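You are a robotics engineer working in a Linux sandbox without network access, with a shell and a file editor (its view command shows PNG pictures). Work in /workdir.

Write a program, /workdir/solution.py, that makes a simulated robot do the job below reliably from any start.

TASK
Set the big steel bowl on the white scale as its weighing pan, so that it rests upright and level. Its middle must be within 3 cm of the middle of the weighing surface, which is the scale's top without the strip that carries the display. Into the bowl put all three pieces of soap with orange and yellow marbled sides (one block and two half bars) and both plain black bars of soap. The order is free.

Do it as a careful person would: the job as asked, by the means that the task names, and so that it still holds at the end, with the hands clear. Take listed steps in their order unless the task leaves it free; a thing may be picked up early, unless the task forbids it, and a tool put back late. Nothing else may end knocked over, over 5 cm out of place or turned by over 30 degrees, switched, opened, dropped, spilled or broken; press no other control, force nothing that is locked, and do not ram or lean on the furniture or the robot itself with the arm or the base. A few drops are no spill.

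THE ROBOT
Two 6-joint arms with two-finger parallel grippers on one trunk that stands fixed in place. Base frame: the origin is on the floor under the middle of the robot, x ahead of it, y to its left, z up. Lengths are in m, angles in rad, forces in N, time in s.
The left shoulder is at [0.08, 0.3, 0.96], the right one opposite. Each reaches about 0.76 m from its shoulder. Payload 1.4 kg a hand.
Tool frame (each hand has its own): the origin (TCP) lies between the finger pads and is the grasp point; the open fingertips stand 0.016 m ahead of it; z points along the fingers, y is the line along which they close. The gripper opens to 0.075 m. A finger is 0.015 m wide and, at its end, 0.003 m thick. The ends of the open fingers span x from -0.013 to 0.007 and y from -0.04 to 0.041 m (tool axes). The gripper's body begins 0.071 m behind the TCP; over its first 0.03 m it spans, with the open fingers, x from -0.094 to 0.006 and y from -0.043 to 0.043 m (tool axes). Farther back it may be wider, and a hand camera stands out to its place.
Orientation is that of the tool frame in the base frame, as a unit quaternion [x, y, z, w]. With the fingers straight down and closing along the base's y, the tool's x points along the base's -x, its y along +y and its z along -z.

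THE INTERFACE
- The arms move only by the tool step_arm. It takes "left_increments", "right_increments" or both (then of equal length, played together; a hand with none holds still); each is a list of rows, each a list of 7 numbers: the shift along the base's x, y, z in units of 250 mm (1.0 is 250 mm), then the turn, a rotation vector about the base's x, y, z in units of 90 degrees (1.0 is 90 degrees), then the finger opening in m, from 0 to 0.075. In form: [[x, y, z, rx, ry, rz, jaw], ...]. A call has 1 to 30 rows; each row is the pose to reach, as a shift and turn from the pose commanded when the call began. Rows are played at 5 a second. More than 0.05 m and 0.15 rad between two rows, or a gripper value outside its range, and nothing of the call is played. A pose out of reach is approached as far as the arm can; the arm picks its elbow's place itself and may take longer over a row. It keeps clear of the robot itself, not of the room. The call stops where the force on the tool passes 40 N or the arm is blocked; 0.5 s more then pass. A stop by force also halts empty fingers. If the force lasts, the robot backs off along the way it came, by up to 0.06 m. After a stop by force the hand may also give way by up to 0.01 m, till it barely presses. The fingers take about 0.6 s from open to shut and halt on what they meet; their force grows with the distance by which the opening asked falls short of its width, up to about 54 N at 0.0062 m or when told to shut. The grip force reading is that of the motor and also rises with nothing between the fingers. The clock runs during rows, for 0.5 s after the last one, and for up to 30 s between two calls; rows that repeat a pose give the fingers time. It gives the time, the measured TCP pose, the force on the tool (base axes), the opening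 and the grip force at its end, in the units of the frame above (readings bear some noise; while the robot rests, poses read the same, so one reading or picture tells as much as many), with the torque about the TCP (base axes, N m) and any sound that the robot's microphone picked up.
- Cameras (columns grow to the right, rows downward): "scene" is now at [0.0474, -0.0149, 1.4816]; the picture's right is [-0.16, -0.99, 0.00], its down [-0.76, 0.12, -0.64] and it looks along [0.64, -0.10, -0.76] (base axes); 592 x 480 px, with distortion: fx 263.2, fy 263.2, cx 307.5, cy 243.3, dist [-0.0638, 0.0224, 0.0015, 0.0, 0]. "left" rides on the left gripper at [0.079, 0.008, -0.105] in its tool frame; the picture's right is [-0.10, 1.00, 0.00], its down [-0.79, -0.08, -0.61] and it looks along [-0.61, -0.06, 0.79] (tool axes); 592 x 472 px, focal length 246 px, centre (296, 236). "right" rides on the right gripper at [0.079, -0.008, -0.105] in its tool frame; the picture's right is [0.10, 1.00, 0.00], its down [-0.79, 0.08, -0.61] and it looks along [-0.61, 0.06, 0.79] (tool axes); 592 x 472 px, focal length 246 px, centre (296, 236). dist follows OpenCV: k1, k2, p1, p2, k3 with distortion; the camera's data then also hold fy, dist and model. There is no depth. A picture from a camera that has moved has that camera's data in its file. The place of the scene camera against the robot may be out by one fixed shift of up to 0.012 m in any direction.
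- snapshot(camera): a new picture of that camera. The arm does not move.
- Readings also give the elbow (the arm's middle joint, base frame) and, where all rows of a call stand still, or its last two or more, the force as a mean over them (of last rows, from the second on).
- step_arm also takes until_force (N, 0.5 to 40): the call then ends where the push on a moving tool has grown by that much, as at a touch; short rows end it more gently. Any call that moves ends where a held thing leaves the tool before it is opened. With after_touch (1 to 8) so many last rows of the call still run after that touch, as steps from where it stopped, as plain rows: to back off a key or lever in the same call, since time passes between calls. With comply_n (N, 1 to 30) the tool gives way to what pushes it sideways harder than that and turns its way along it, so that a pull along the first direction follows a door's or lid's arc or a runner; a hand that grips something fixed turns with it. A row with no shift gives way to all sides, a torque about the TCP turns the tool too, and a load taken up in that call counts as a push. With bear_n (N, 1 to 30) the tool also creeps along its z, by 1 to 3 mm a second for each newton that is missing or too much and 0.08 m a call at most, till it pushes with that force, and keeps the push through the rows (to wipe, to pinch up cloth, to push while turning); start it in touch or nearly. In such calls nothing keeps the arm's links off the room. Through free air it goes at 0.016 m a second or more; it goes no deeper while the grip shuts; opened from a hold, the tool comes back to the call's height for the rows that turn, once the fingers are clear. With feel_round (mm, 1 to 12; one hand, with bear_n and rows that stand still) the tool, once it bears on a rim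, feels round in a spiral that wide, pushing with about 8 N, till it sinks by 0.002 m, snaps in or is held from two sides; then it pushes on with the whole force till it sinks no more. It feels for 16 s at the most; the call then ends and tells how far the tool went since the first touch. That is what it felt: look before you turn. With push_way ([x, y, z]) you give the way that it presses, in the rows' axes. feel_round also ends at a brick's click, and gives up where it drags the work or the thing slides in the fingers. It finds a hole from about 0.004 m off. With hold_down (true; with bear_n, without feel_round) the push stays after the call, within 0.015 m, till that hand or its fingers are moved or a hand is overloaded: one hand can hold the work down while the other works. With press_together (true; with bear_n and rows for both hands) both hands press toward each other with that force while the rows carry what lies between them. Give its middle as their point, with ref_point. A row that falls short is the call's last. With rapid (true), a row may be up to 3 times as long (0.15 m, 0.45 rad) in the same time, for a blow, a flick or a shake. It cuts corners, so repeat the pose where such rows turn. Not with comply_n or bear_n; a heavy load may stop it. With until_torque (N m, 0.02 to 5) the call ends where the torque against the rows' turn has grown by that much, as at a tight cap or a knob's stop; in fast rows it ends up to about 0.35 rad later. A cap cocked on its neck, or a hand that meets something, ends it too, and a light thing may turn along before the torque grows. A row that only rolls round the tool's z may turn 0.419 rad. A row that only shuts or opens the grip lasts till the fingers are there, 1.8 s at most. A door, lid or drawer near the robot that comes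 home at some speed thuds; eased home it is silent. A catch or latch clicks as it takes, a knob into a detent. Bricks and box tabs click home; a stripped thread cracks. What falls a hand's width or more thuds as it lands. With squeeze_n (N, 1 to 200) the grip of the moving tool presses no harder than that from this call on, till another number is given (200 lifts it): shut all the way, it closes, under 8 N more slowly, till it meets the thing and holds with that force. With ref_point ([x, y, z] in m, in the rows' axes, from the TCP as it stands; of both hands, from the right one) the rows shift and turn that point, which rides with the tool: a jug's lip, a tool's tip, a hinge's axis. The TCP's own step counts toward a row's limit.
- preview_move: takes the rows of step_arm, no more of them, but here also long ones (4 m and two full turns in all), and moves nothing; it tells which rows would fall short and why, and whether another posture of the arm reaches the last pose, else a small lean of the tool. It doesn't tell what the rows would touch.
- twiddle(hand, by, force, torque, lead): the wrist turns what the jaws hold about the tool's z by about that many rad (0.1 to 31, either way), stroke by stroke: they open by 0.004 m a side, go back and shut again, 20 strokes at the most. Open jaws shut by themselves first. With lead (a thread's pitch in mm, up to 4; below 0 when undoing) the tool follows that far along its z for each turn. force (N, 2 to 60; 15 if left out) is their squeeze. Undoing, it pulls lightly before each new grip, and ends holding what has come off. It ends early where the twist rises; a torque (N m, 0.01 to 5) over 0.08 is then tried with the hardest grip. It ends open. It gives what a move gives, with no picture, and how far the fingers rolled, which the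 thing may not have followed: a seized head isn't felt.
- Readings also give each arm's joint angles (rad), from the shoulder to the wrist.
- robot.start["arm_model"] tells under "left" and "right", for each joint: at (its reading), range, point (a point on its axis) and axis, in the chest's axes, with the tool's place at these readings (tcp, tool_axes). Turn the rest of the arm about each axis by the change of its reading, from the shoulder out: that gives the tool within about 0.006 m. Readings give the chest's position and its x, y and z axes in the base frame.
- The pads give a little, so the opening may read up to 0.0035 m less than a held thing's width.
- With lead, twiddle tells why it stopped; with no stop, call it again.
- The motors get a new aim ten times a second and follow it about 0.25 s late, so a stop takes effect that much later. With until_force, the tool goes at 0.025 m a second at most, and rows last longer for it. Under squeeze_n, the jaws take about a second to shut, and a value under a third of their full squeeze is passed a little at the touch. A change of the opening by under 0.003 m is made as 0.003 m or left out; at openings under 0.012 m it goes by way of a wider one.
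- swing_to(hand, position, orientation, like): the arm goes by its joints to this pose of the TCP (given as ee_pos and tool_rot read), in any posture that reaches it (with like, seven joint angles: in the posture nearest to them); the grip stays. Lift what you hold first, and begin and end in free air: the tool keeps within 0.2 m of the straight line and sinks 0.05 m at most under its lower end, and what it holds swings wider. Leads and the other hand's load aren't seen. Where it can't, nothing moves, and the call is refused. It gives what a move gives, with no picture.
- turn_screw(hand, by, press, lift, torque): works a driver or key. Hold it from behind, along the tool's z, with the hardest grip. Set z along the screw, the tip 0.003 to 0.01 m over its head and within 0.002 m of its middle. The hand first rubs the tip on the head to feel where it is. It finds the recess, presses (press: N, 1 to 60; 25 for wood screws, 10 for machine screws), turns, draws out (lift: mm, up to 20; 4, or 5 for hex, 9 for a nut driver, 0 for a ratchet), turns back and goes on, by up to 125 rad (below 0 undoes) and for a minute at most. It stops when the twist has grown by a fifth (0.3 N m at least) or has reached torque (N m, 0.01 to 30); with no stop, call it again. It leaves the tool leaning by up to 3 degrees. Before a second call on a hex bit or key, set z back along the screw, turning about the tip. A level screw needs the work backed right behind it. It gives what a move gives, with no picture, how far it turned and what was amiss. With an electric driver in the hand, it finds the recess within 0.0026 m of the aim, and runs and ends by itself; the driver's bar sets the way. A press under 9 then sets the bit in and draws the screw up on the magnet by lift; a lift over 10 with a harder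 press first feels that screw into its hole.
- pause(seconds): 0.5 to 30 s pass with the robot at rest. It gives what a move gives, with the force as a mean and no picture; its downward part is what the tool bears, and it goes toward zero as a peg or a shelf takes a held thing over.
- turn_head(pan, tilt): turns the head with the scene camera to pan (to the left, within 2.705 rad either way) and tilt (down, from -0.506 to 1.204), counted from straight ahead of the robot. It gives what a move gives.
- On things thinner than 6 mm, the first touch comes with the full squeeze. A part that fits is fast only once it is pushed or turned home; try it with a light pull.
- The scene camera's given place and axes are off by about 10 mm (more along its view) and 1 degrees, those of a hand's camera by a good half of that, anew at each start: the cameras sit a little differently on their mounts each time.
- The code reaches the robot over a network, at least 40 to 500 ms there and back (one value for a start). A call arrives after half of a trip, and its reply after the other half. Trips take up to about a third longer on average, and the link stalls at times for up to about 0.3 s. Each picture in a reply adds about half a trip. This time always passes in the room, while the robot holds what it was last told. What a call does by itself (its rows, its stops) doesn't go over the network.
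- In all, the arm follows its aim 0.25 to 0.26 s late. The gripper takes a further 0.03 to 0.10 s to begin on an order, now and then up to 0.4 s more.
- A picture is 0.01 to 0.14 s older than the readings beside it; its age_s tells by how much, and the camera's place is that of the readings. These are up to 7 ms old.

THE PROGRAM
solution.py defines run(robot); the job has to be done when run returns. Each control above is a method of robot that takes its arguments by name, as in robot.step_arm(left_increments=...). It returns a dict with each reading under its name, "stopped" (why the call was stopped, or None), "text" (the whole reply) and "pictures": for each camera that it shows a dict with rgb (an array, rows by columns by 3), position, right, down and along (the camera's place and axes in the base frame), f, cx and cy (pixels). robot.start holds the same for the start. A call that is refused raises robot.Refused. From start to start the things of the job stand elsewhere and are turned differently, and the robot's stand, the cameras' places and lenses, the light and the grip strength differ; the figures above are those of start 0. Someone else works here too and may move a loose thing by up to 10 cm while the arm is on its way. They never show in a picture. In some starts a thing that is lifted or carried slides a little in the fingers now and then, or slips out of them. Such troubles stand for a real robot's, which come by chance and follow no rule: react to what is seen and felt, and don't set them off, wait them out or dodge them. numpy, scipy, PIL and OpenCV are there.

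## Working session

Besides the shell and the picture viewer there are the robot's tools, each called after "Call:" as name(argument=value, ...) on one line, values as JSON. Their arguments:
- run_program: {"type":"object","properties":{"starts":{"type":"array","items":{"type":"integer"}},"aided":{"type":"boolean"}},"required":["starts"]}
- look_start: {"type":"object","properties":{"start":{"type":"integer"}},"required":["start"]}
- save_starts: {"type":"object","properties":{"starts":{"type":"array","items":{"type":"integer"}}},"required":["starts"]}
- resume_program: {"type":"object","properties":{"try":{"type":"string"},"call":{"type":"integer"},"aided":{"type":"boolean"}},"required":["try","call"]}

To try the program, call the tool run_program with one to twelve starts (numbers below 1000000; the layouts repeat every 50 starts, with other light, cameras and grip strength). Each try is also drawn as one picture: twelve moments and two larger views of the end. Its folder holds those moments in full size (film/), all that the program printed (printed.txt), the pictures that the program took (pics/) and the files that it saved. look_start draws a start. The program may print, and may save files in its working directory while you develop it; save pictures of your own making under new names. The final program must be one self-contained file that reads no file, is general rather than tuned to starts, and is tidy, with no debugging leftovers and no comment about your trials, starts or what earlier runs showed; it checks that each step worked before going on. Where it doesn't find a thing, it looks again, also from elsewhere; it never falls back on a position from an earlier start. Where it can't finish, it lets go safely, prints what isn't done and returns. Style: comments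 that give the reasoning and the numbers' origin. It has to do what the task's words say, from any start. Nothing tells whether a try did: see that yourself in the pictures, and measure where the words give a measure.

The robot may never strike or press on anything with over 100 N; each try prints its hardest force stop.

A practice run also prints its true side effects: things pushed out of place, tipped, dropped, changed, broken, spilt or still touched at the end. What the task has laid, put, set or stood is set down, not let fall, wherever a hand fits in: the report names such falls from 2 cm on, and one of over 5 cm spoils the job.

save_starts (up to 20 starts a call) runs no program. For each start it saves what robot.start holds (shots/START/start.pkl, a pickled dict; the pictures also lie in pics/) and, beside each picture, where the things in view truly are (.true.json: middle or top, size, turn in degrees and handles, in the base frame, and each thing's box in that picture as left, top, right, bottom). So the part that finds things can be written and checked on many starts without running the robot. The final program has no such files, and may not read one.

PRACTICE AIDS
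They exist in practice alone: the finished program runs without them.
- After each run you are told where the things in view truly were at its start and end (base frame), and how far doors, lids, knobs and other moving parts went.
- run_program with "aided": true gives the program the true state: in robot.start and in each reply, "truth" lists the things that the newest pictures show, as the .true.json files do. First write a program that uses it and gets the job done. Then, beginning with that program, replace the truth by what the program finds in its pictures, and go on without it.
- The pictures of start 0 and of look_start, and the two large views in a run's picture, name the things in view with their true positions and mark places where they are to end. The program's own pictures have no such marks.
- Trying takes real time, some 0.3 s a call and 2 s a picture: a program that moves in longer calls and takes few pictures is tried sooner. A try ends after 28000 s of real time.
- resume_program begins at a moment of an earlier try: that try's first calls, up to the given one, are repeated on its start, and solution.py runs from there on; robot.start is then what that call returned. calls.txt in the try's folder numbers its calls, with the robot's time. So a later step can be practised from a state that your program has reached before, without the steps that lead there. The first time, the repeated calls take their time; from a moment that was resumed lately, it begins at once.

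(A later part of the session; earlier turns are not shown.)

```bash
cd /workdir && cat src/p1.py src/p4.py
```

```text
"""Set the steel bowl on the scale and lay the marbled and the black soap into it.

The head camera finds the things by matching their outlines and colours. The right hand
carries the bowl by its rim; the soap is then moved piece by piece. The arms are soft and read
some degrees off, so each hand looks with its own camera before it grips or enters the bowl,
and it feels a set-down from how the arm falls behind its command. The bench is looked over
again after every step, so whatever was moved or has slipped is taken from where it then lies.

Lengths are in m and angles in rad, in the base frame. A pose is a pair (position, axes).
Most functions take whole stacks of candidates along their leading dimensions.
"""
import copy
import functools
import itertools
from collections import Counter

import cv2
import numpy as np
from scipy.spatial.transform import Rotation

# Sizes of the furniture and the things, measured on them.
BENCH = 0.86                                   # height of the bench top
STOCK_FROM, STOCK_HEIGHT = 0.098, 0.085        # other soap fills the bench behind a front strip
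SCALE = np.array([0.22, 0.17, 0.018])
DISPLAY_STRIP = 0.036                          # along one short side of the scale's top
RIM_HEIGHT, RIM_OUTER, RIM_INNER = 0.124, 0.129, 0.1225
BOWL_R = np.array([0, 0.05, 0.07, 0.084, 0.101, 0.111, 0.117, 0.12, 0.129])    # wall profile
BOWL_Z = np.array([0, 0.0001, 0.012, 0.025, 0.05, 0.075, 0.1, 0.122, 0.124])
SOAP = {'marbled block': (0.088, 0.042, 0.035),                                # longest side first
        'marbled half bar': (0.089, 0.037, 0.022),
        'black bar': (0.088, 0.058, 0.027)}
WANTED = Counter({'marbled block': 1, 'marbled half bar': 2, 'black bar': 2})

OPEN = 0.075
UP = np.array([0.0, 0.0, 1.0])
FINGERS_DOWN = np.diag([-1.0, 1.0, -1.0])
CORNERS = np.array(list(itertools.product((-0.5, 0.5), repeat=3)))
FLAT_CIRCLE = np.array([(np.cos(angle), np.sin(angle), 0) for angle in np.arange(24) * np.pi / 12])
RANDOM = np.random.default_rng(0)


class Setback(Exception):
    """A step did not go as it should; the bench has to be looked at afresh."""


# ------------------------------------------------------------------------------- geometry

def rotation(vector):
    return Rotation.from_rotvec(vector).as_matrix()


def turn_between(first, second):
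    """The rotation vector that takes the first axes to the second."""
    return Rotation.from_matrix(second @ np.swapaxes(first, -1, -2)).as_rotvec()


def about(axis, angle):
    """Rotation about the x, y or z axis (0, 1 or 2)."""
    i, j = (axis + 1) % 3, (axis + 2) % 3
    matrix = np.zeros(np.shape(angle) + (3, 3))
    matrix[..., axis, axis] = 1
    matrix[..., i, i] = matrix[..., j, j] = np.cos(angle)
    matrix[..., j, i] = np.sin(angle)
    matrix[..., i, j] = -np.sin(angle)
    return matrix


def hand_axes(heading, tilt, bank=0.0):
    """Fingers down, then tilted towards the heading; bank tips the line they close along."""
    return about(2, heading) @ about(0, bank) @ about(1, -tilt) @ FINGERS_DOWN


def vector(x, y, z):
    return np.stack(np.broadcast_arrays(x, y, z), -1).astype(float)


def length(vectors):
    return np.sqrt(np.einsum('...i,...i', vectors, vectors))


def placed(points, position, axes):
    """Points of a body, in the frame in which the body has this pose."""
    return points @ np.swapaxes(axes, -1, -2) + position[..., None, :]


def short_of(wanted, value):
    return np.maximum(0, wanted - value)


def minimise(cost, mean, spread, rounds=14, batch=200):
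    """Cross-entropy search: the costs here are cheap in batches but have kinks and side minima."""
    mean = np.array(mean, float)
    best, covariance = mean, np.diag(np.square(spread))
    for _ in range(rounds):
        samples = RANDOM.multivariate_normal(mean, covariance, batch, check_valid='ignore')
        samples[0], samples[1] = best, mean
        costs = cost(samples)
        elite = samples[np.argsort(costs)[:batch // 10]]
        covariance = 0.25 * covariance + 0.75 * (elite - mean).T @ (elite - mean) / len(elite)
        best, mean = elite[0], elite.mean(0)
    return best, costs.min()


class Box:
    """A cuboid. Its size is given along its own axes."""

    def __init__(self, kind, centre, axes, size):
        self.kind, self.axes = kind, axes
        self.centre, self.size = np.array(centre, float), np.array(size, float)

    def moved(self, shift, yaw=0.0):
        return Box(self.kind, self.centre + shift, about(2, yaw) @ self.axes, self.size)

    @property
    def leans(self):
        return self.axes[2, 2] < 0.9999

    @property
    def bottom(self):
        return self.centre[2] - abs(self.axes[2]) @ self.size / 2

    @property
    def top(self):
        return 2 * self.centre[2] - self.bottom

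    def corners(self):
        return placed(CORNERS * self.size, self.centre, self.axes)

    def skin(self):
        """Points on its faces, at most about 15 mm apart."""
        steps = [np.linspace(-0.5, 0.5, int(np.ceil(side / 0.015)) + 1) for side in self.size]
        grid = np.array(list(itertools.product(*steps)))
        return placed(grid[abs(grid).max(1) > 0.49] * self.size, self.centre, self.axes)

    def gap(self, points):
        """Distance of points from it, below zero inside."""
        over = abs((points - self.centre) @ self.axes) - self.size / 2
        deepest = np.maximum(np.maximum(over[..., 0], over[..., 1]), over[..., 2])
        return length(np.maximum(over, 0)) + np.minimum(deepest, 0)


def standing(kind, size, tipped=(0, 0, 0)):
    """A box over the origin with its lowest corner at height zero."""
    box = Box(kind, np.zeros(3), rotation(tipped), size)
    return box.moved(-box.bottom * UP)


def wall_table():
    """Distance from the bowl's wall, by radius and height, in steps of 2 mm."""
    along = np.linspace(0, len(BOWL_R) - 1, 250)
    wall_r, wall_z = (np.interp(along, range(len(part)), part) for part in (BOWL_R, BOWL_Z))
    r, z = np.mgrid[0:0.2:0.002, -0.03:0.2:0.002]
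    return np.hypot(r[..., None] - wall_r, z[..., None] - wall_z).min(-1) - 0.003


class Bowl:
    """The bowl, placed by the middle of its foot."""
    WALL = wall_table()

    def __init__(self, foot, axes=np.eye(3)):
        self.foot, self.axes = np.array(foot, float), axes

    @property
    def rim(self):
        return self.foot + self.axes[..., 2] * RIM_HEIGHT

    def gap(self, points):
        """Distance of points from its wall."""
        local = (points - self.foot) @ self.axes
        i = np.hypot(local[..., 0], local[..., 1]) / 0.002 + 0.5
        j = (local[..., 2] + 0.03) / 0.002 + 0.5
        rows, columns = self.WALL.shape
        return self.WALL[np.minimum(i, rows - 1).astype(int), np.clip(j, 0, columns - 1).astype(int)]

    def outside(self, points):
        """How far points lie outside the bowl taken as a solid."""
        local = points - self.foot
        beside = length(local[..., :2]) - np.interp(local[..., 2], BOWL_Z, BOWL_R)
        return np.maximum(local[..., 2] - RIM_HEIGHT, beside)

    def above_floor(self, points):
        """Height of points over the bowl's inside, which lies 3 to 4 mm within the profile."""
        local = points - self.foot
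        r = np.hypot(local[..., 0], local[..., 1]) + 0.004
        return local[..., 2] - 0.003 - np.interp(r, BOWL_R, BOWL_Z)

    def skin(self):
        angle = np.linspace(0, 2 * np.pi, 36, endpoint=False)[:, None]
        wall = vector(BOWL_R * np.cos(angle), BOWL_R * np.sin(angle), BOWL_Z)
        return placed(wall.reshape(-1, 3), self.foot, self.axes)


# -------------------------------------------------------------------------------- planning

class Room:
    """What is known of the bench: its front edge, the scale, the bowl and the soap."""

    def __init__(self):
        self.front = self.scale = self.bowl = None
        self.pieces, self.pile = [], []                        # on the bench, and in the bowl
        self.view = None                                       # the head's last view of it all
        self.settled = []                                      # the pieces when nothing was amiss
        self.background = None                                 # the view then, without them

    @property
    def pan(self):
        """The middle of the weighing surface."""
        return self.scale.centre + self.scale.axes @ (-DISPLAY_STRIP / 2, 0, SCALE[2] / 2)

    def put_bowl(self, bowl):
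        """The bowl is here now, and the pile has come with it."""
        for piece in self.pile:
            piece.centre += bowl.foot - self.bowl.foot
        self.bowl = bowl

    def without(self, *pieces):
        rest = copy.copy(self)
        rest.pieces = [piece for piece in self.pieces if piece not in pieces]
        return rest

    def strayed(self, piece):
        """Whether a piece lies away from where there was one when nothing was amiss."""
        distances = [length(piece.centre - old.centre) for old in self.settled if old.kind == piece.kind]
        return min(distances, default=0) > 0.012

    def level_at(self, places, up_to=BENCH):
        """The height of what a thing would stand on at these places. Of the soap, only what is this low counts."""
        level = BENCH
        for thing in [self.scale] + [piece for piece in self.pieces if piece.top <= up_to]:
            over = thing.gap(vector(places[..., 0], places[..., 1], thing.centre[2])) < 0
            level = np.maximum(level, over * thing.top)
        return level

    def unlikely(self, box):
        """A discount for a box that would reach into another thing, lean on nothing, or fall off the bench."""
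        skin = box.skin()
        if box.centre[0] < self.front + 0.007 or self.bowl.outside(skin).min() < -0.008:
            return 1
        overlap = max([0] + [(piece.gap(skin) < -0.003).mean() for piece in self.pieces])
        raised = skin[skin[:, 2] > box.bottom + 0.012]
        nearest = min(gap(raised).min() for gap in (self.gap_to_things, self.stock_gap))
        return 1.5 * overlap + box.leans * 0.25 * ramp(nearest, 0.008, 0.025)

    def bowl_at(self, places):
        """How the bowl stands with its foot at these x and y. Beside the scale's edge it leans away."""
        places = vector(places[..., 0], places[..., 1], self.scale.centre[2])
        local = (places - self.scale.centre) @ self.scale.axes
        away = (local - np.clip(local, -SCALE / 2, SCALE / 2)) @ self.scale.axes.T
        reach = length(away)
        lean = (reach > 0) * short_of(SCALE[2], np.interp(reach, BOWL_R, BOWL_Z)) / (reach + BOWL_R[1])
        places[..., 2] = self.level_at(places) + BOWL_R[1] * lean
        return Bowl(places, rotation(np.cross(UP, away) * (lean / (reach + 1e-9))[..., None]))

    def gap_to_things(self, points):
        things = [self.scale, self.bowl] + self.pieces + self.pile
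        return functools.reduce(np.minimum, (thing.gap(points) for thing in things))

    def gap(self, points):
        return np.minimum(points[..., 2] - BENCH, self.gap_to_things(points))

    def pile_gap(self, points):
        """Distance from what a piece would come to lie on in the bowl."""
        return np.min([self.bowl.above_floor(points)] + [piece.gap(points) for piece in self.pile], 0)

    def drop_risk(self, points):
        """What harm a piece could do that slipped here. It should be low, and over the bowl or the middle
        of the free strip, from where it reaches neither the floor nor the stock. Next to the bowl it
        has to be high, but there the strip is wider."""
        apart = length((points - self.bowl.foot)[..., :2])
        aside = points[..., 0] - self.front - 0.058 - 0.044 * ramp(apart, 0.25, 0.19)
        return 10 * (points[..., 2] - BENCH) + ramp(apart, 0.07, 0.11) * np.maximum(-80 * aside, 40 * aside)

    def stock_gap(self, points):
        """Distance from where other soap may stand: anywhere behind the strip, but not by the bowl.
        Within 25 cm of the pan the strip is 6 cm wider."""
        before = self.front + STOCK_FROM - points[..., 0]
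        to_pan, to_bowl = (length((points - middle)[..., :2]) for middle in (self.pan, self.bowl.foot))
        return np.max([before, np.minimum(before + 0.06, 0.25 - to_pan), 0.17 - to_bowl,
                       points[..., 2] - BENCH - STOCK_HEIGHT], 0)

    def clearances(self, points, nearer_stock=0.0):
        """Distances from what a passing hand must avoid: the things, the stock, and the bowl as a solid."""
        return np.array([self.gap(points), self.stock_gap(points) + nearer_stock, 3 * self.bowl.outside(points)])


class Reach:
    """Where the hand takes or leaves a thing of some width, and the straight way back from there."""

    def __init__(self, position, axes, back, width, cost=0.0, opening=OPEN):
        self.position, self.axes, self.back, self.width, self.cost = position, axes, back, width, cost
        self.opening = opening

    def pose(self, away=0.0, up=0.0):
        return self.position + away * self.back + up * UP, self.axes

    def turn(self, pivot, turn):
        self.position = pivot + turn @ (self.position - pivot)
        self.axes, self.back = turn @ self.axes, turn @ self.back


NEAR, STAND_OFF = 0.033, 0.06        # the fingertips are just clear of a piece, and well clear of it


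def plan_grip(arm, room, piece, quarter, lean, play):
    """A grip with the fingers heading along one of the piece's four level directions.

    lean is the tilt wished for. Leaning forward, the hand takes the near end and can lay the
    piece down flat; leaning back, it takes the far end and the piece hangs deep into the bowl.
    play is the room between each open finger and the piece.
    """
    frame = piece.axes @ about(2, quarter * np.pi / 2)
    run, width = piece.size[quarter % 2], piece.size[1 - quarter % 2]
    under = [other for other in room.pieces if other.gap(piece.centre - UP * (piece.size[2] / 2 + 0.005)) < 0]
    others, skin = room.without(piece, *under), piece.skin()[::3]
    opening, in_stock = min(OPEN, width + 2 * play), max(0, 0.003 - room.stock_gap(skin).min())
    # One that has strayed among the stock may lie right against it.
    behind = piece.corners()[:, 0].max() + 0.004 if in_stock and room.strayed(piece) else np.inf
    wish = np.array([lean, 0, 0, -np.sign(lean) * max(0, run / 2 - 0.019),
                     max(0, piece.size[2] / 2 - 0.014), lean * 0.6])

    def unpack(samples):
        tilt, bank, skew, along, height, slope = samples.T
        along = np.clip(along, 0.011 - run / 2, run / 2 - 0.011)
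        return (piece.centre + vector(along, 0, height) @ frame.T, frame @ hand_axes(skew, tilt, bank),
                frame @ hand_axes(skew, slope, bank) @ -UP)

    def cost(samples):
        position, axes, back = unpack(samples)
        total = abs(samples - wish) @ (0.02, 0.05, 0.04, 0.6, 0.4, 0.005)
        # The fingertips must reach far enough down the piece, but not to what it lies on.
        tips = placed(hand_shape(width)[0][:FINGER_SPHERES], position - piece.centre, axes) @ frame[:, 2]
        tips = piece.size[2] / 2 + tips.reshape(len(samples), 2, -1).min(2)
        total += 4 * short_of(0.007, tips.min(1)) + 4 * short_of(tips.max(1), piece.size[2] - 0.014)
        total += 4 * short_of(abs(samples[:, 3]), run / 2 - 0.014) + short_of(abs(samples[:, 1:3]), 0.27).sum(1)
        total += short_of(abs(samples[:, 5]), 0.7)
        for away in (0, NEAR, STAND_OFF):
            at = position + away * back
            points, radii = arm.body(at, axes, opening)
            finger = np.arange(len(radii)) < FINGER_SPHERES
            margin = np.where(finger & (points[..., 2] < piece.top), 0.003, 0.016)
            total += 6 * short_of(0.01, arm.slack(at, axes))
            total += 4 * short_of(margin + radii, others.gap(points)).max(1)
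            total += 4 * short_of(0.016, others.bowl.gap(points) - radii).max(1)
            total += 3 * short_of(0.006 + radii, piece.gap(points)).max(1)
            for other in under:
                total += 2 * short_of(0.01 + radii, other.gap(points))[:, ~finger].max(1)
            # The hand keeps out of where stock may stand. Round a piece that lies deep in there, it can only try to.
            weight = np.maximum(2 * ramp(piece.gap(points), 0.075, 0.1), 1.5 - 1.3 * ramp(in_stock, 0.02, 0.05))
            total += (weight * short_of(margin + 0.004 + radii, room.stock_gap(points))).max(1)
            over_stock = points[..., 2] - BENCH - STOCK_HEIGHT
            total += 1.5 * short_of(radii, np.maximum(behind - points[..., 0], over_stock)).max(1)
            if away:
                total += 3 * short_of(0.006, others.gap(skin + away * back[:, None] + 0.004 * UP).min(1))
                # The camera has to see the piece from here, past the bowl.
                sight = np.linspace(at + axes @ arm.camera_at, piece.centre, 7, axis=1)
                total += short_of(0.015, room.bowl.outside(sight)).max(1)
        return total

    best, lowest = minimise(cost, wish, [0.3, 0.08, 0.14, 0.008, 0.004, 0.3], 14, 120)
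    return Reach(*(part[0] for part in unpack(best[None])), width, lowest - play, opening)


def plan_look(arm, room, piece, heading):
    """A pose over a piece that shows it whole: 18 cm off, in the half of the picture that the fingers leave free."""
    def unpack(samples):
        return piece.centre + samples[..., :3], hand_axes(samples[..., 3], samples[..., 4])

    def cost(samples):
        position, axes = unpack(samples)
        camera = position + axes @ arm.camera_at
        sight = np.einsum('ni,nij->nj', piece.centre - camera, axes @ arm.camera_axes)
        points, radii = arm.body(position, axes, OPEN)
        return (length(sight - (0, -0.068, 0.167)) + abs(samples[:, 3:] - (heading, 0.3)) @ (0.05, 0.05)
                + 6 * short_of(0.012, arm.slack(position, axes))
                + 4 * short_of(0.025 + radii, room.clearances(points)).max((0, 2))
                + 2 * short_of(0.04, room.bowl.outside(np.linspace(camera, piece.centre, 7, axis=1))).max(1))

    return unpack(minimise(cost, [0, 0, 0.11, heading, 0.3], [0.03, 0.03, 0.03, 0.3, 0.2])[0])


def plan_lift(arm, room, grip):
    """Raise a piece by 4 cm: steeply, so as not to drag it, and away from what hangs over it."""
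    x, y = np.mgrid[-0.04:0.041:0.004, -0.04:0.041:0.004].reshape(2, -1)
    shares = np.array([0.4, 0.7, 1])
    at = grip.position + vector(x, y, 0.04)[:, None] * shares[:, None]
    axes = np.broadcast_to(grip.axes, at.shape + (3,))
    points, radii = arm.body(at, axes, arm.width)
    points, radii = np.concatenate([points, placed(arm.load, at, axes)], 2), np.r_[radii, np.zeros(len(arm.load))]
    things, bowl, stock = ((gap(points) - radii).min(2) for gap in (room.gap, room.bowl.outside, room.stock_gap))
    costs = (3 * short_of(0.025 * shares, things) + 4 * short_of(0.025 * shares, bowl) + short_of(0.01, stock)
             + 6 * short_of(0.006, arm.slack(at, axes))).sum(1)
    costs += 2 * np.maximum(x, 0) * (stock.min(1) < 0.01)     # once at the stock, no farther in
    costs += 0.012 * room.drop_risk(at[:, -1] + grip.axes @ arm.load.mean(0)) + 20 * (x * x + y * y)
    return at[costs.argmin(), -1], grip.axes


FEEL_FROM = 0.045        # the hand feels its way over this length, as the pile is known only roughly


def plan_lay(arm, room, load, width):
    """The pose that brings the middle of a held piece lowest in the bowl.

    Whatever height is left at the release the piece may still slide or topple down. The bowl is
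    at the end of the arm's reach, so the hand comes in tilted, its camera outside the rim.
    """
    bowl, middle = room.bowl, load.mean(0)
    lengthwise = np.linalg.svd(load - middle, full_matrices=False)[2][0]
    bearing = np.arctan2(*(bowl.foot - shoulder(arm.side))[1::-1])

    def unpack(samples):
        heading, tilt, roll, slope = samples.T[:4]
        return (bowl.foot + samples[:, 4:] @ about(2, bearing).T, hand_axes(bearing + heading, tilt) @ about(2, roll),
                hand_axes(bearing + heading, slope) @ -UP)

    def cost(samples):
        position, axes, back = unpack(samples)
        piece = placed(load, position, axes)
        x, y, z = (position + axes @ middle).T
        upright = abs(axes @ lengthwise)[:, 2]
        # Rolled far, one finger would be under the piece; nearly upright, the piece would stay standing.
        total = z - bowl.foot[2] + 0.012 * abs(samples[:, 2]) + 0.3 * short_of(upright, 0.8) + 0.01 * upright
        touch = room.pile_gap(piece).min(1)
        total += 6 * short_of(0, touch) + 0.4 * abs(touch)
        if width < 0.025:                                      # on edge atop the pile, it would tip the next one off
            for other in room.pile:
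                total += 1.5 * short_of(0.02, other.gap(vector(x, y, other.centre[2])))
        # Pressed on its steep wall, the bowl tips at about 2 N.
        total += 2 * short_of(length((piece - bowl.foot)[..., :2]).max(1), 0.095) + short_of(abs(samples[:, 3]), 0.7)
        for away in (0, FEEL_FROM / 2, FEEL_FROM, 0.085, 0.13):
            at = position + away * back
            points, radii = arm.body(at, axes, width + 0.014)
            total += (6 if away < 0.05 else 1) * short_of(0.008, arm.slack(at, axes))
            total += 4 * short_of(0.008 + radii, bowl.gap(points)).max(1)
            if away < FEEL_FROM:
                total += 2 * short_of(radii, room.without(*room.pieces).gap(points)).max(1)
            if away:
                moved = piece + away * back[:, None]
                total += 3 * short_of(min(away / 2, 0.016), bowl.gap(moved).min(1))
                for other in room.pile:
                    total += 3 * short_of(min(away / 4, 0.015), other.gap(moved).min(1))
        if room.pile:                                          # which may be lower than it is thought
            points, radii = arm.body(position - 0.015 * back, axes, width + 0.014)
            total += short_of(0.003 + radii, bowl.gap(points)).max(1)
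        return total

    seeds = [[0, 0.8, roll, 0.3, -0.035, across, 0.08] for roll, across in
              ((0, 0), (0, 0.04), (0, -0.04), (1.5, 0), (-1.5, 0))]
    spread = [0.25, 0.15, 0.3, 0.2, 0.02, 0.015, 0.015]
    best, _ = min((minimise(cost, seed, spread, 7, 100) for seed in seeds), key=lambda fit: fit[1])
    best, lowest = minimise(cost, best, np.multiply(spread, 0.4), 12, 120)
    return Reach(*(part[0] for part in unpack(best[None])), width, lowest)


def room_below(room, lay, load):
    """How far the hand may feel on beyond a planned lay before it, or the piece, meets the bowl."""
    centres, radii = hand_shape(lay.width)
    depths = np.arange(0.008, 0.06, 0.002)
    at = lay.position - depths[:, None] * lay.back
    free = ((room.bowl.gap(placed(centres, at, lay.axes)) - radii).min(1) > 0) & \
           (room.bowl.above_floor(placed(load, at, lay.axes)).min(1) > -0.014)
    return depths[max(0, np.cumprod(free).sum() - 1)]


CRAMPED = 0.2            # a free grip and lay cost 0.04 to 0.14; each mm of overlap adds about 0.01


def plan_transfer(arm, room, piece):
    """Of all ways to grip a piece, the one that is safest to take and lets it down lowest."""
    plays = (0.014, 0.007) if room.strayed(piece) else (0.014,)
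    grips = [plan_grip(arm, room, piece, quarter, lean, play)
             for quarter, lean, play in itertools.product(range(4), (0.7, -0.25, -0.7), plays)
             if piece.size[1 - quarter % 2] < OPEN - 0.012]
    best = min(grip.cost for grip in grips)
    grips = sorted((grip for grip in grips if grip.cost < best + 0.03), key=lambda grip: grip.cost)[:4]
    for grip in grips:
        grip.cost += plan_lay(arm, room, (piece.skin() - grip.position) @ grip.axes, grip.width).cost
    return min(grips, key=lambda grip: grip.cost)


def resting_guess(kind, points, width, room):
    """Where a piece will lie that is let go with these surface points from a grip of this width:
    it comes down flat, then sinks and slides for as long as a slope of 1 in 4 takes it lower."""
    lengthwise = np.linalg.svd(points - points.mean(0), full_matrices=False)[2][0]
    across, tall = sorted(SOAP[kind][1:], key=lambda side: abs(side - width))
    axes = about(2, np.arctan2(*lengthwise[1::-1]))
    piece = Box(kind, points.mean(0) + 0.02 * UP, axes, (SOAP[kind][0], across, tall))
    steps = 0.002 * np.vstack([-UP, FLAT_CIRCLE - UP / 4])
    # Only what lies under its middle part keeps it from tipping off.
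    skin = (piece.skin() - piece.centre) * (0.55, 0.55, 1)
    while True:
        gaps = np.minimum(room.pile_gap(skin + piece.centre + steps[:, None]).min(1),
                          room.bowl.above_floor(piece.corners() + steps[:, None]).min(1) + 0.003)
        if gaps.max() < 0:
            return piece
        piece.centre += steps[0 if gaps[0] >= 0 else gaps.argmax()]


def rim_grip(bowl, bearing, tilt):
    """A grip over the bowl's lip at a bearing from its middle; the way back runs up the wall."""
    outward = bowl.axes @ about(2, bearing)
    wall = outward @ about(1, 0.22)                            # the wall leans out by about 13 degrees
    return Reach(bowl.rim + 0.122 * outward[..., 0] - 0.026 * wall[..., 2], wall @ hand_axes(np.pi / 2, tilt),
                 wall[..., 2], width=0.014)


def plan_carry(arm, bowl, goal):
    """Bearings of the grip where the bowl is taken and set down, and the hand's tilt."""
    def cost(samples):
        total = abs(samples - (-1.75, -1.75, 0.72)) @ (0.01, 0.01, 0.06)
        for standing, bearing in ((bowl, samples[:, 0]), (goal, samples[:, 1])):
            for away in (0, 0.08):
                total += 3 * short_of(0.025, arm.slack(*rim_grip(standing, bearing, samples[:, 2]).pose(away)))
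        return total
    return minimise(cost, [-1.75, -1.75, 0.72], [0.3, 0.3, 0.1], 8)[0]
```

```bash
cd /workdir && cat src/p5.py; cat tools/lib.py; cat tools/strays.py
```

```text
# ------------------------------------------------------------------------------------- job

HEAD_POSES = ((0, 0.9), (0.3, 0.8), (-0.3, 0.8), (0, 1.1))     # pan and tilt


class Job:
    """The steps of the job. Each begins with a look and raises Setback where a check fails."""

    def __init__(self, robot):
        self.robot = robot
        self.arms = self.left, self.right = Arm(robot, 'left'), Arm(robot, 'right')
        self.room = Room()
        self.camera_turn = None                                # how the head camera is turned on its mount
        self.camera_shift = np.zeros(3)                        # and how it is shifted along its view
        self.carried = None                                    # the arm and kind of a piece taken since the last survey
        self.aside = 0                                         # how far the bowl is to stand out of a piece's way
        self.setbacks = 0                                      # since the last step that worked
        self.failures = []                                     # where it has reached in vain since the last lay

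    @property
    def missing(self):
        """How many pieces of each kind are not in the bowl yet."""
        return WANTED - Counter(piece.kind for piece in self.room.pile)

    @staticmethod
    def parking(arm):
        """Beside the bench's work area and out of the head camera's view."""
        return vector(0.25, 0.5 * arm.side, 1.1), hand_axes(0.7 * arm.side, 0.6)

    def park(self):
        for arm in self.arms:
            if length(arm.pose[0] - self.parking(arm)[0]) < 0.07:
                continue
            if self.room.bowl is None:                         # the hands begin low before the bench, and rise first
                x, y, _ = arm.reading[0]
                arm.play([(vector(x - 0.04, y, 1.02), hand_axes(0, 0.3)),
                          (vector(x - 0.03, y, 1.12), hand_axes(0, 0.7)), self.parking(arm)])
                continue
            if self.setbacks:
                arm.back_out()
            arm.travel(*self.parking(arm), self.room)
            if self.setbacks:                                  # it may have learnt from a wrong fit
                arm.forget()

    # ---------------------------------------------------------------------------- looking

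    def judged(self, view, piece=None):
        """Judge colours against the bare strip; close up, against the part that shares a piece's light."""
        room = self.room
        points = bench_grid(room.front + 0.02, 0.06, 0.008 if piece else 0.02)
        if piece:
            covered = np.any([view.outline(thing.corners(), 8) for thing in room.pieces + [room.scale]], 0)
            bare = view.at(view.seen * ~covered, view.pixels(points[None]))[0]
            points = points[np.argsort(piece.gap(points) - bare)[:80]]
        view.judge_colours(points)
        return view

    def look_at(self, arm, piece):
        """A close view of a piece, with the other pieces masked where they are in front of it."""
        view = self.judged(arm.look(), piece)
        return view.without([other for other in self.room.pieces if other.top > piece.centre[2]
                             and other.gap(view.position) < piece.gap(view.position)])

    def head_view(self, pan, tilt):
        self.robot.turn_head(pan=pan, tilt=tilt)
        view = View(self.robot.snapshot(camera='scene')['pictures']['scene'])
        if self.camera_turn is None:                           # about a degree
            self.camera_turn = rotation(view.squaring_turn(np.full(3, 0.02)) @ view.axes)
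        view.position, view.axes = view.position + self.camera_shift, view.axes @ self.camera_turn
        return view

    def locate_scale(self, view, shift=0.0):
        """Find the bench's edge and the scale, with the camera shifted so. Tells whether they show."""
        room = self.room
        view.position, self.camera_shift = view.position + shift, self.camera_shift + shift
        room.front = find_front(view) or room.front
        scale = room.front and find_scale(self.judged(view), room.front)
        room.scale = scale or room.scale
        return bool(scale)

    def find_station(self, view):
        """Find the scale and the bowl, and at first the camera's error. Tells whether both show."""
        room, first = self.room, self.room.bowl is None
        if not room.scale and not self.locate_scale(view):
            return False
        if first and not self.locate_scale(view, range_error(view, room)):
            return False
        bowl = find_bowl(self.judged(view), room)
        if not bowl:
            return False
        if first and not self.locate_scale(view, range_error(view, room, bowl)):
            return False
        uncovered = length(bowl.foot - room.pan) > 0.15
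        if uncovered and refine_scale(view, room.scale)[1] < 0.5 and not self.locate_scale(view):
            return False
        room.put_bowl(refine_bowl(view, room, bowl, 0.008)[0] if first else bowl)
        return True

    def count_in(self, view, earlier):
        """Add the piece last carried to the pile, if it has come to lie in the bowl."""
        room, (arm, kind), self.carried = self.room, self.carried, None
        x, y, z = arm.parted.mean(0)
        # One more piece changes 5 % of the bowl's mouth, unless the near wall hides it; grain changes none.
        shows = view.change(earlier, room.bowl.rim + 0.11 * FLAT_CIRCLE)[0] > 0.015
        well_inside = length((x, y) - room.bowl.foot[:2]) < 0.09
        if room.bowl.outside(vector(x, y, min(z, room.bowl.rim[2]))) > 0.015 or not (shows or well_inside):
            return
        # If it doesn't show or has slipped, it may have bounced out again and be on the bench.
        if shows and not self.setbacks or len(find_pieces(view, room, self.missing)) < sum(self.missing.values()):
            room.pile.append(resting_guess(kind, arm.parted, arm.held_width, room))

    def survey(self):
        """Look over the bench with the hands out of the way, turning the head till everything shows."""
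        self.park()
        room, sightings = self.room, []
        for pose in HEAD_POSES:
            view = self.head_view(*pose)
            if not sightings:
                if not self.find_station(view):
                    continue
                room.view, earlier = view, room.view
            self.judged(view)
            if self.carried:
                self.count_in(view, earlier)
            pieces = find_pieces(view, room, self.missing)
            sightings.append(pieces)
            if len(pieces) == sum(self.missing.values()):
                if not self.setbacks and not any(map(room.strayed, pieces)):
                    room.settled, room.background = copy.deepcopy(pieces), room.view.without(pieces)
                break
        if not sightings:
            raise Setback('the scale and the bowl are not in sight')
        room.pieces = max(sightings, key=len)

    def scout(self):
        """Look along the bench with the hands' cameras for soap that is hidden from the head."""
        room = self.room
        for arm, stations in ((self.left, (0.55, 0.3, 0.1)), (self.right, (-0.5, -0.3, -0.1))):
            for y in stations:
                arm.travel(vector(room.front - 0.02, y, 1.1), hand_axes(0, 0.45), room)
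                view = self.judged(arm.look())
                view.hide(room.bowl.skin(), 8)
                room.pieces = room.pieces or find_pieces(view, room, self.missing)
            self.park()
            if room.pieces:
                return
        raise Setback('no more of the soap is in sight')

    def accept(self, arm, name, fits, shift, vague, confirmed=False):
        """A thing shows shifted, so the hand is off by the opposite. But one that shows well away from
        its place may have been moved, so that is believed only where the place has been confirmed."""
        expected = 0.005 + 2.7 * arm.doubt[:2].max()
        if not fits or length(shift) > (0.055 if confirmed else expected + 0.004 * self.setbacks):
            raise Setback('the %s is not where it was seen' % name)
        if length(shift[:2]) > expected:                       # which can't be the arm's doing
            arm.covariance[9:11, 9:11] += np.outer(shift[:2], shift[:2])
        arm.learn(arm.slopes[:3], -shift, 0.001 ** 2 * np.eye(3) + np.outer(vague, vague))

    def sight_bowl(self, arm):
        """Set the arm's errors from the bowl's rim. Gives how far off the hand was."""
        view, bowl = arm.look(), self.room.bowl
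        score, _, shift = arm.locate(
            bowl.rim, lambda centres, turns, blur: rim_score(view, centres, turns @ bowl.axes, blur))
        # The rim scores 0.33 to 0.56, and less where a load hides its near side.
        self.accept(arm, 'bowl', score > (0.22 if arm.holding else 0.27), shift, 0.01 * (bowl.rim - view.position),
                    confirmed=self.setbacks or arm.holding)
        return length(shift)

    def sight_piece(self, arm, piece, first=False):
        """Set the arm's errors and the piece's pose from a close view. Gives the turn that it has made."""
        view, room, fits = self.look_at(arm, piece), self.room, []
        for way, discount in other_ways(piece, room) if first else [(piece, 0)]:
            below = 0 if room.strayed(way) else way.bottom - BENCH
            score, turn, shift = arm.locate(way.centre, lambda centres, turns, blur: stack_score(
                view, way, below, centres, turns @ way.axes, blur), way.leans)
            fits.append((score - discount, score, Box(piece.kind, way.centre, turn @ way.axes, way.size), shift))
        _, score, found, shift = max(fits, key=lambda fit: fit[0])
        # Close up, a piece scores about 0.8, and the block seen on its slanted end 0.45.
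        self.accept(arm, piece.kind, score > 0.4, shift, 0.045 * (found.centre - view.position))
        turn = found.axes @ piece.axes.T
        piece.centre, piece.axes, piece.size = found.centre, found.axes, found.size
        return turn

    def study(self, arm, piece):
        """Find how a piece lies that may have fallen. One view can't tell a small near face from a
        large far one, so the hand looks from two sides, and from other ones after each setback."""
        views, aside = [], (0, 0, 0.4, -0.4)[self.setbacks % 4]
        for heading in (aside + 0.6, aside - 0.6):
            arm.travel(*plan_look(arm, self.room, piece, heading), self.room)
            views.append(self.look_at(arm, piece))
        found, score, shift = fit_fallen(views, piece, self.room)
        self.accept(arm, piece.kind, score > 0.45, shift, 0.03 * (found.centre - views[-1].position), confirmed=True)
        piece.centre, piece.axes, piece.size = found.centre, found.axes, found.size

    # --------------------------------------------------------------------------- the bowl

    def bowl_goal(self):
        """The pan's middle. If that is at the end of the left arm's reach, up to 14 mm nearer."""
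        far = length((self.room.pan - shoulder(1))[:2])
        return Bowl(self.room.pan - (np.clip(0.3 * (far - 0.62), 0, 0.014), self.aside, 0))

    def bowl_is_set(self, aside=0):
        """Within 23 mm of its place: 3 cm are allowed, and the pictures may be 5 mm out.
        The empty bowl has to do 4 mm better, as the soap may yet nudge it by that much."""
        room = self.room
        allowed = 0.023 if room.pile else 0.019
        return bool(room.scale and room.bowl) and length(room.bowl.foot - room.pan + (0, aside, 0)) < allowed

    def set_bowl(self):
        arm, room = self.right, self.room
        arm.change_target()
        take, put, tilt = plan_carry(arm, room.bowl, self.bowl_goal())
        grip = rim_grip(room.bowl, take, tilt)
        arm.set_opening(OPEN)
        arm.travel(*grip.pose(0.08), room)
        for _ in range(3):
            arm.move(*grip.pose(0.08))
            if self.sight_bowl(arm) < 0.005:
                break
        arm.approach(*grip.pose(0.04))
        arm.approach(*grip.pose())
        arm.take(room.bowl.skin(), grip.width)
        arm.lift(*grip.pose(up=room.pan[2] - room.bowl.foot[2] + 0.03))
        grip = rim_grip(self.bowl_goal(), put, tilt)
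        for tries_left in (2, 1, 0):
            # Over the wall the fingers read about 14 mm. At much less, the bowl has slid 2 cm to its lip.
            clear = 0.025 if arm.width > 0.01 else 0.05
            arm.move(*grip.pose(up=clear), 0.015, 0.003)
            # The bowl's weight alone is worth 11 mm of lag. Relieved of it, the arm springs forward.
            arm.feel(-UP, clear + 0.02, 0.012)
            arm.move(*grip.pose(up=arm.pose[0][2] - grip.position[2]), 0.008)
            # Now that its height is known, the head camera can tell where the bowl is.
            room.put_bowl(self.bowl_goal())
            self.find_station(self.head_view(*HEAD_POSES[0]))
            miss = (self.bowl_goal().foot - room.bowl.foot) * (1, 1, 0)
            if length(miss) < 0.006 or not tries_left:
                break
            arm.move(*grip.pose(up=clear), 0.015, 0.01)
            grip.position += miss
        # That camera sees the bowl in a hand whose reading is good to 5 mm, which shows its own error.
        for each in self.arms:
            each.head_error = (rim_grip(room.bowl, put, tilt).position - arm.reading[0])[:2], 0.005
        self.left.forget()
        arm.let_go()
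        arm.play([(arm.aim[0] + 0.09 * grip.back, arm.aim[1])], 0.015)

    # --------------------------------------------------------------------------- the soap

    def choose(self):
        """The next piece, with the arm and the grip for it.

        The kinds go in order: the block, which would fall farthest if it toppled, needs the empty
        bowl, and the flat black bars lie best on top. But a piece that can't be gripped freely
        waits, as does one that has failed twice or thrice: taking the others may clear the way. So too
        a leaning piece may come to lie flat. One that has strayed and is level may lie on its like.
        """
        room, ways = self.room, []

        def rank(piece):
            return list(WANTED).index(piece.kind), piece.leans, not room.strayed(piece), -piece.top

        for piece in sorted(room.pieces, key=rank):
            failures = sum(length(piece.centre - failed) < 0.02 for failed in self.failures)
            for arm in [self.left] if piece.centre[1] > room.bowl.foot[1] + 0.1 else self.arms:
                arm.change_target()
                grip = plan_transfer(arm, room, piece)
                ways.append((grip.cost + 0.02 * failures ** 2, piece, arm, grip))
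            if min(way[0] for way in ways) < CRAMPED:
                break
        return min(ways, key=lambda way: way[0])[1:]

    def check_overhang(self, piece, grip):
        """Have the bowl set aside for a piece that has fallen under its rim; 5 cm leave it firmly on the scale."""
        place = piece.centre - self.room.bowl.foot
< truncated lines 275-279 >
...f pick(self, arm, piece, grip):
        room = self.room
        self.check_overhang(piece, grip)
        arm.set_opening(OPEN)
        fallen, seen = self.setbacks or room.strayed(piece), copy.copy(piece)
        if fallen:
            self.study(arm, piece)
        else:                                                  # from higher up, as the arm may come to rest 2 cm off
            arm.travel(*arm.eased(*grip.pose(STAND_OFF, 0.025)), room)
            turn = self.sight_piece(arm, piece, first=True)
            grip.turn(piece.centre, turn)
        if (fallen or length(piece.corners() - seen.corners()).max() > 0.004
                or min(arm.slack(*grip.pose(away)) for away in (0, STAND_OFF)) < 0.004):
            grip = plan_transfer(arm, room, piece)
            self.check_overhang(piece, grip)
            arm.travel(*arm.eased(*grip.pose(STAND_OFF, 0.025)), room)
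            grip.turn(piece.centre, self.sight_piece(arm, piece))
        arm.move(*grip.pose(STAND_OFF), tolerance=0.004)
        grip.turn(piece.centre, self.sight_piece(arm, piece))
        arm.opening = grip.opening
        for _ in range(3):
            arm.approach(*grip.pose(NEAR))
            grip.turn(piece.centre, self.sight_piece(arm, piece))
            if abs((grip.pose(NEAR)[0] - arm.pose[0]) @ grip.axes[:, 1]) < 0.004:
                break
        arm.approach(*grip.pose(NEAR / 2))
        arm.approach(*grip.pose())
        arm.take(piece.skin(), grip.width)
        room.pieces.remove(piece)
        self.carried = arm, piece.kind
        arm.lift(*plan_lift(arm, room, grip))

    def lay(self, arm):
        room = self.room
        arm.change_target()
        lay = plan_lay(arm, room, arm.load, arm.held_width)
        lowest = placed(arm.load, *lay.pose())[:, 2].min()
        above = arm.eased(*lay.pose((room.bowl.foot[2] + RIM_HEIGHT + 0.02 - lowest) / lay.back[2]))
        arm.travel(*above, room)
        for _ in range(2):
            arm.move(*above, tolerance=0.004)
            if self.sight_bowl(arm) < 0.006:
                break
        # The last part of the way in is played straight on, so that no joint reverses before the feeling.
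        arm.move(*lay.pose(FEEL_FROM + 0.015))
        arm.play([(arm.aim[0] - 0.015 * lay.back, arm.aim[1])], 0.01)
        pressed = arm.feel(-lay.back, (arm.pose[0] - lay.position) @ lay.back + room_below(room, lay, arm.load))
        arm.let_go(pressed * lay.back)
        arm.move(*lay.pose(FEEL_FROM), 0.01, 0.02)
        arm.move(*above, 0.015, 0.02)

    def transfer(self):
        if not self.room.pieces:
            self.scout()
        piece, arm, grip = self.choose()
        self.failures.append(piece.centre)
        self.pick(arm, piece, grip)
        self.lay(arm)
        self.failures, self.aside = [], 0

    def undone(self):
        """What is left to do, in words."""
        left = ['%d x %s not known to be in the bowl' % (count, kind) for kind, count in self.missing.items()]
        return left if self.bowl_is_set() else ['the bowl not in the middle of the scale'] + left

    def step(self):
        """Look, and do the next thing. Tells whether there was nothing left to do."""
        self.survey()
        if not self.bowl_is_set(self.aside):
            self.set_bowl()
        elif self.missing:
            self.transfer()
        else:
            return True
        self.setbacks = 0
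        return False

    def give_up(self):
        """Leave the bowl in its place, if it was set aside, and the hands clear."""
        if self.aside:
            self.aside = 0
            self.survey()
            self.set_bowl()
        self.park()


def run(robot):
    job = Job(robot)
    for _ in range(30):                                        # seven rounds do it if nothing goes wrong
        try:
            if job.step():
                print('The bowl stands on the scale with all five pieces of soap in it.')
                return
        except (Setback, robot.Refused) as setback:
            print('Looking again, because %s.' % setback)
            job.setbacks += 1
            if job.setbacks > 7:
                break
    try:
        job.give_up()
    except (Setback, robot.Refused) as setback:
        print('It could not even clear up, because %s.' % setback)
    print('Not done: %s.' % '; '.join(job.undone()))
import sys,pickle,json,glob,time
sys.path.insert(0,'/workdir/tools')
from mont import mont
src=''.join(open(f).read() for f in sorted(glob.glob('/workdir/src/p?.py')))
open('/tmp/cat.py','w').write(src);exec(compile(src,'/tmp/cat.py','exec'))
np.set_printoptions(precision=3,suppress=True,linewidth=200)
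def start(n): return pickle.load(open(f'/workdir/shots/{n}/start.pkl','rb'))
def truth(n):
    d=json.load(open(f'/workdir/shots/{n}/pics/000_scene.true.json'));return d if isinstance(d,list) else d['things']
def T(t,name): return [o for o in t if name in o['name']]
def bgr(v,s=1,g=1):
    return cv2.resize((255*np.clip(v.rgb[...,::-1],0,1)**g).astype(np.uint8),None,fx=s,fy=s,interpolation=cv2.INTER_CUBIC)
def seg(im,v,A,B,col,s=1):
    a,b=[((v.pixels(np.array(P))+.5)*s-.5)*16 for P in(A,B)]
    for p,q in zip(a,b):
        if abs(np.r_[p,q]).max()<1e6:cv2.line(im,tuple(map(int,p)),tuple(map(int,q)),col,1,cv2.LINE_AA,4)
E12=[(a,b) for a in range(8) for b in range(a+1,8) if bin(a^b).count('1')==1]
def drawbox(im,v,b,col,s=1):
    C=b.corners();seg(im,v,C[[a for a,_ in E12]],C[[a for _,a in E12]],col,s)
def drawrim(im,v,foot,col,s=1):
    a=np.linspace(0,2*np.pi,80)
    for r in(RIM_OUTER,RIM_INNER):
        P=vector(r*np.cos(a),r*np.sin(a),RIM_HEIGHT)+foot;seg(im,v,P[:-1:2],P[1::2],col,s)
def true_room(t,bowl_on=True):
    pan=np.array(T(t,'pan')[0]['top']);o=pan*[1,1,0];k=[x for x in t if x['name']=='marbled soap bar'][0]
    P=[Box('marbled block',k['centre'],np.radians(k['yaw']+28+90),[.044,.036,.089]),
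       Box('marbled half bar',o+[-.066,.29,.916],np.radians(72),[.091,.023,.038]),Box('marbled half bar',o+[-.067,.289,.879],np.radians(72),[.091,.023,.038]),
       Box('black bar',o+[-.022,.147,.9005],np.pi/2,[.088,.058,.027]),Box('black bar',o+[-.026,.141,.8735],np.pi/2,[.088,.058,.027])]
    b=np.array(T(t,'bowl')[0]['centre'])
    r=Room();r.front,r.scale,r.bowl,r.pieces=pan[0]-.114,Box('scale',o+[.018,0,.869],0,SCALE),Bowl(pan if bowl_on else [b[0],b[1],BENCH]),P;return r
def true_stock(pan):
    o=pan*[1,1,0];return [Box('',o+[.016,.312,.901],0,[.06,.108,.082]),Box('',o+[.136,.444,.893],0,[.3,.09,.066]),Box('',o+[.205,.229,.893],0,[.3,.088,.066]),Box('',o+[.22,.34,.893],0,[.3,.09,.066])]
class Fake:
    def __init__(s,n): s.start=start(n)
def describe(R):
    z=R[:,2];return f'tilt {np.degrees(np.arccos(-z[2])):.0f}'
def parked():
    out=[]
    for d in sorted(glob.glob('/workdir/runs/012_start*')):
        L=pickle.load(open(d+'/log.pkl','rb'));n=int(d.split('start')[1]);out.append((n,L['scene']['pictures']['scene']))
    for n in(1,5,15):
        L=pickle.load(open(f'/workdir/runs/007_start{n}/log.pkl','rb'))
        out.append((n,[e for e in L[1:] if 'scene' in e.get('pictures',{})][0]['pictures']['scene']))
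    return out
def unflat(o):
    if isinstance(o,dict) and '_c' in o:
        r=object.__new__(globals()[o['_c']]);r.__dict__.update({'Bowl':{'axes':np.eye(3)},'Room':{'background':None,'settled':[],'decoys':[]}}.get(o['_c'],{}));r.__dict__.update({k:unflat(v) for k,v in o.items() if k!='_c'})
        if 'yaw' in o:r.axes=about(2,o['yaw'])
        return r
    return [unflat(x) for x in o] if isinstance(o,list) else o
def log(d):
    L=pickle.load(open(d+'/log.pkl','rb'))
    for e in L:
        e['run']=d
        for k in('room','piece'):
            if k in e:e[k]=unflat(e[k])
    return L
def view_of(e):
    if e['what']=='survey':
        v=View(e['pic']);v.axes=e.get('axes',v.axes);v.position=v.position+(0 if e['shift'] is None else e['shift']);return v
    if e['what']=='peek':
        p,R=e['pose'];return View(e['pic'],p+R@e['camera'][0],R@e['camera'][1])
    v=View(e['pic'],e['position'],e['axes']);v.seen=np.unpackbits(e['seen'])[:v.seen.size].reshape(v.seen.shape).astype(np.float32);return v
def drawpose(im,v,c,R,size,col,s=1):
    C=placed(CORNERS*size,c,R);seg(im,v,C[[a for a,_ in E12]],C[[a for _,a in E12]],col,s)
def drawring(im,v,c,R,col,s=1):
    a=np.linspace(0,2*np.pi,120)
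    for r in(RIM_OUTER,RIM_INNER):
        P=placed(vector(r*np.cos(a),r*np.sin(a),0),c,R);k=((P-v.position)@v.axes)[:,2]>0.02;k=k[:-1:2]&k[1::2];seg(im,v,P[:-1:2][k],P[1::2][k],col,s)
def picture(e):
    v=view_of(e);im=bgr(v,1,0.8)
    if e['what']=='survey':
        im=bgr(v,2);r=e['room'];drawrim(im,v,r.bowl.foot,(0,255,0),2);drawbox(im,v,r.scale,(0,0,255),2)
        for b in r.pieces:drawbox(im,v,b,(255,0,0),2)
        c=(v.pixels(r.pan+[0,0.1,0])*2).astype(int);im=im[max(0,c[1]-260):c[1]+212,max(0,c[0]-296):c[0]+296]
    elif e['what']=='peek':
        if len(e['load']):
            for q in v.pixels(placed(e['load'],*e['pose'])).astype(int):cv2.circle(im,tuple(map(int,q)),1,(255,0,0),-1)
    else:
        im[v.seen<.5]=im[v.seen<.5]*.6+(60,0,60)
        if e['fits']:
            k=int(np.argmax([f[1]-.0 for f in e['fits']]));pv,sc,tu,sh=e['fits'][k][:4]
            if e['what']=='sight_bowl':drawring(im,v,pv,e['room'].bowl.axes,(0,0,255));drawring(im,v,pv+sh,e['room'].bowl.axes,(0,255,0))
            else:
                p=e['piece'];drawpose(im,v,p.centre,p.axes,p.size,(0,0,255))
                if len(e['fits'][k])>4:drawpose(im,v,pv+sh,*e['fits'][k][4],(0,255,0))
            cv2.putText(im,'%.2f'%sc,(3,40),0,.6,(0,255,255),2)
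    cv2.putText(im,'%s %d %s'%(e['run'][-9:],e['call'],e.get('label',e['what'])),(3,18),0,.6,(0,255,255),2)
    return im
def crop(im,v,c,s,r=110):
    p=(v.pixels(np.array(c))*s).astype(int)+r*s;im=cv2.copyMakeBorder(im,r*s,r*s,r*s,r*s,0);p=np.clip(p,r*s,np.array(im.shape[1::-1])-r*s);return im[p[1]-r*s:p[1]+r*s,p[0]-r*s:p[0]+r*s]
def study_views(e,L):
    """room with head view and the two hand views of a logged study"""
    S=[x for x in L if x['what']=='survey' and 'label' not in x and x['call']<=e['call']][-1]
    room=e['room'];j=object.__new__(Job);j.room=room;room.view=j.judged(view_of(S))
    piece=min(room.pieces,key=lambda p:length(p.centre-e['piece'].centre))
    return room,piece,[j.judged(view_of(dict(k,what='look')),piece) for k in e['looks']]
def study_picture(room,piece,views,found,shift,txt='',r=130):
    ims=[]
    for v,s,sh in [(room.view,4,0)]+[(v,1,shift) for v in views]:
        im=bgr(v,s,0.8);drawbox(im,v,piece,(0,0,255),s)
        for o in room.pieces:
            if o is not piece:drawbox(im,v,o,(255,0,0),s)
        drawbox(im,v,found.moved(sh),(0,255,0),s)
        c=crop(im,v,piece.centre,s,r if s==1 else r//3);ims.append(cv2.resize(c,(2*r,2*r)))
    im=np.hstack(ims);cv2.putText(im,txt,(3,16),0,.5,(0,255,255),2);return im
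# usage: strays.py RUNGLOB...  : replays the head's search on every survey in which a piece had strayed
exec(open('/workdir/tools/lib.py').read())
from multiprocessing import Pool
import os;NOMINAL=os.environ.get('NOMINAL')
def kind(o): return 'black bar' if 'tar' in o['name'] else 'marbled half bar' if 'half' in o['name'] else 'marbled block'
def cases(d):
    out=[];ref=None;last=None;off=np.zeros(3)
    for e in log(d):
        if e['what']!='survey' or 'label' in e or not e['truth']:continue
        r=e['room'];t=e['truth'];pan=T(t,'pan')
        if pan:off=(r.pan-pan[0]['top'])*[1,1,0]
        th=[(kind(o),np.array(o['centre'])+off,o) for o in T(t,'marbled')+T(t,'tar soap')]
        th=[x for x in th if r.bowl.outside(x[1])>0 and x[1][2]>.8]
        if ref is None:home=th
        stray=[x for x in th if min(length(x[1]-h[1]) for h in home if h[0]==x[0])>.012] if all(any(h[0]==x[0] for h in home) for x in th) else []
        miss=WANTED-Counter(p.kind for p in r.pile)
        if not stray and len(th)==sum(miss.values()):
            if NOMINAL and th and (ref is None or len(r.pile) in(0,2,4)):out.append((ref,e,th,stray,miss))
            ref=e
        elif NOMINAL:pass
        elif ref is not None:
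            key=[(x[0],tuple(np.round(x[1]*200))) for x in stray]
            if key!=last:out.append((ref,e,th,stray,miss))
            last=key
    return out
def first_view(d,e):
    fs=sorted(glob.glob(d+'/pics/*_scene.json'))
    S=[s for s in log(d) if s['what']=='survey'][0]
    i=[k for k,f in enumerate(fs) if np.array_equal(cv2.imread(f[:-4]+'png')[...,::-1],e['pic']['rgb'])][0]
    for f in fs[:i+1][::-1]:
        j=json.load(open(f))
        if length(np.subtract(j['along'],S['pic']['along']))<.02:
            return dict(pic=dict(S['pic'],rgb=cv2.imread(f[:-4]+'png')[...,::-1]),axes=S['axes'])
    return {}
def one(d):
    job=Job(Fake(0));res=[]
    for ref,e,th,stray,miss in cases(d):
        v0=None
        if ref:job.room=ref['room'];v0=job.judged(view_of(ref));v0.hide(ref['room'].bowl.skin(),2);v0=v0.without(ref['room'].pieces)
        r=job.room=e['room'];r.background,r.settled,r.decoys=v0,ref['room'].pieces if ref else [],[]
        if ref and length(np.subtract(e['pic']['along'],ref['pic']['along']))>.02:e=dict(e,**first_view(d,e))
        v=r.view=job.judged(view_of(e));v.hide(r.bowl.skin(),2);t=time.time();F=find_pieces(v,r,miss);t=time.time()-t
        err=[min([length(f.centre-x[1]) for f in F if f.kind==x[0]],default=9) for x in th]
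        false=[f for f in F if min([length(f.centre-x[1]) for x in th if f.kind==x[0]],default=9)>.04]
        bad=max(err,default=0)>.015 or false
        txt='%s %d %.0fs '%(d[-11:],e['call'],t)+' '.join('%s%s t%d e%d'%(x[0][-8:-4],np.round((x[1]-r.pan*[1,1,0])*1000).astype(int).tolist(),x[2]['tilt'],min(999,q*1000)) for x,q in zip(th,err) if q>.015 or any(x is s for s in stray))+''.join(' FALSE %s%s'%(f.kind[-8:-4],np.round((f.centre-r.pan*[1,1,0])*1000).astype(int).tolist()) for f in false)
        im=None
        if bad:
            im=bgr(v,4)
            for f in F:drawbox(im,v,f,(255,0,0),4)
            for x in stray:cv2.circle(im,tuple((v.pixels(x[1])*4+2).astype(int).tolist()),4,(0,255,0),-1)
            im=crop(im,v,(stray[0][1] if stray else r.pan+[-.05,.3,0]),4,46).copy();cv2.putText(im,'%s %d'%(d[-11:],e['call']),(3,16),0,.5,(0,255,255),2)
        res.append((txt,im));ERR=[(x[0],q,max([box_score(v,f,f.centre[None],f.axes[None],0)[0] for f in F if f.kind==x[0]],default=0)) for x,q in zip(th,err)];res[-1]+=(ERR,)
    return res
if __name__=='__main__':
    cv2.setNumThreads(1)
    with Pool(2) as p:R=sum(p.map(one,[d for g in sys.argv[1:] for d in sorted(glob.glob('/workdir/runs/'+g))],1),[])
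    for k in WANTED:print(k,'err/score',np.percentile([(1000*min(x[1],1),x[2]) for r in R for x in r[2] if x[0]==k] or [(0,0)],[0,10,50,90,100],axis=0).T.round(2).tolist())
    R=[r[:2] for r in R if not NOMINAL or r[1] is not None]
    for t,im in R:print('BAD' if im is not None else 'ok ',t.replace(', ',','))
    ims=[im for _,im in R if im is not None]
    if ims:cv2.imwrite('/workdir/view/a.png',mont(ims[:12],4))
```

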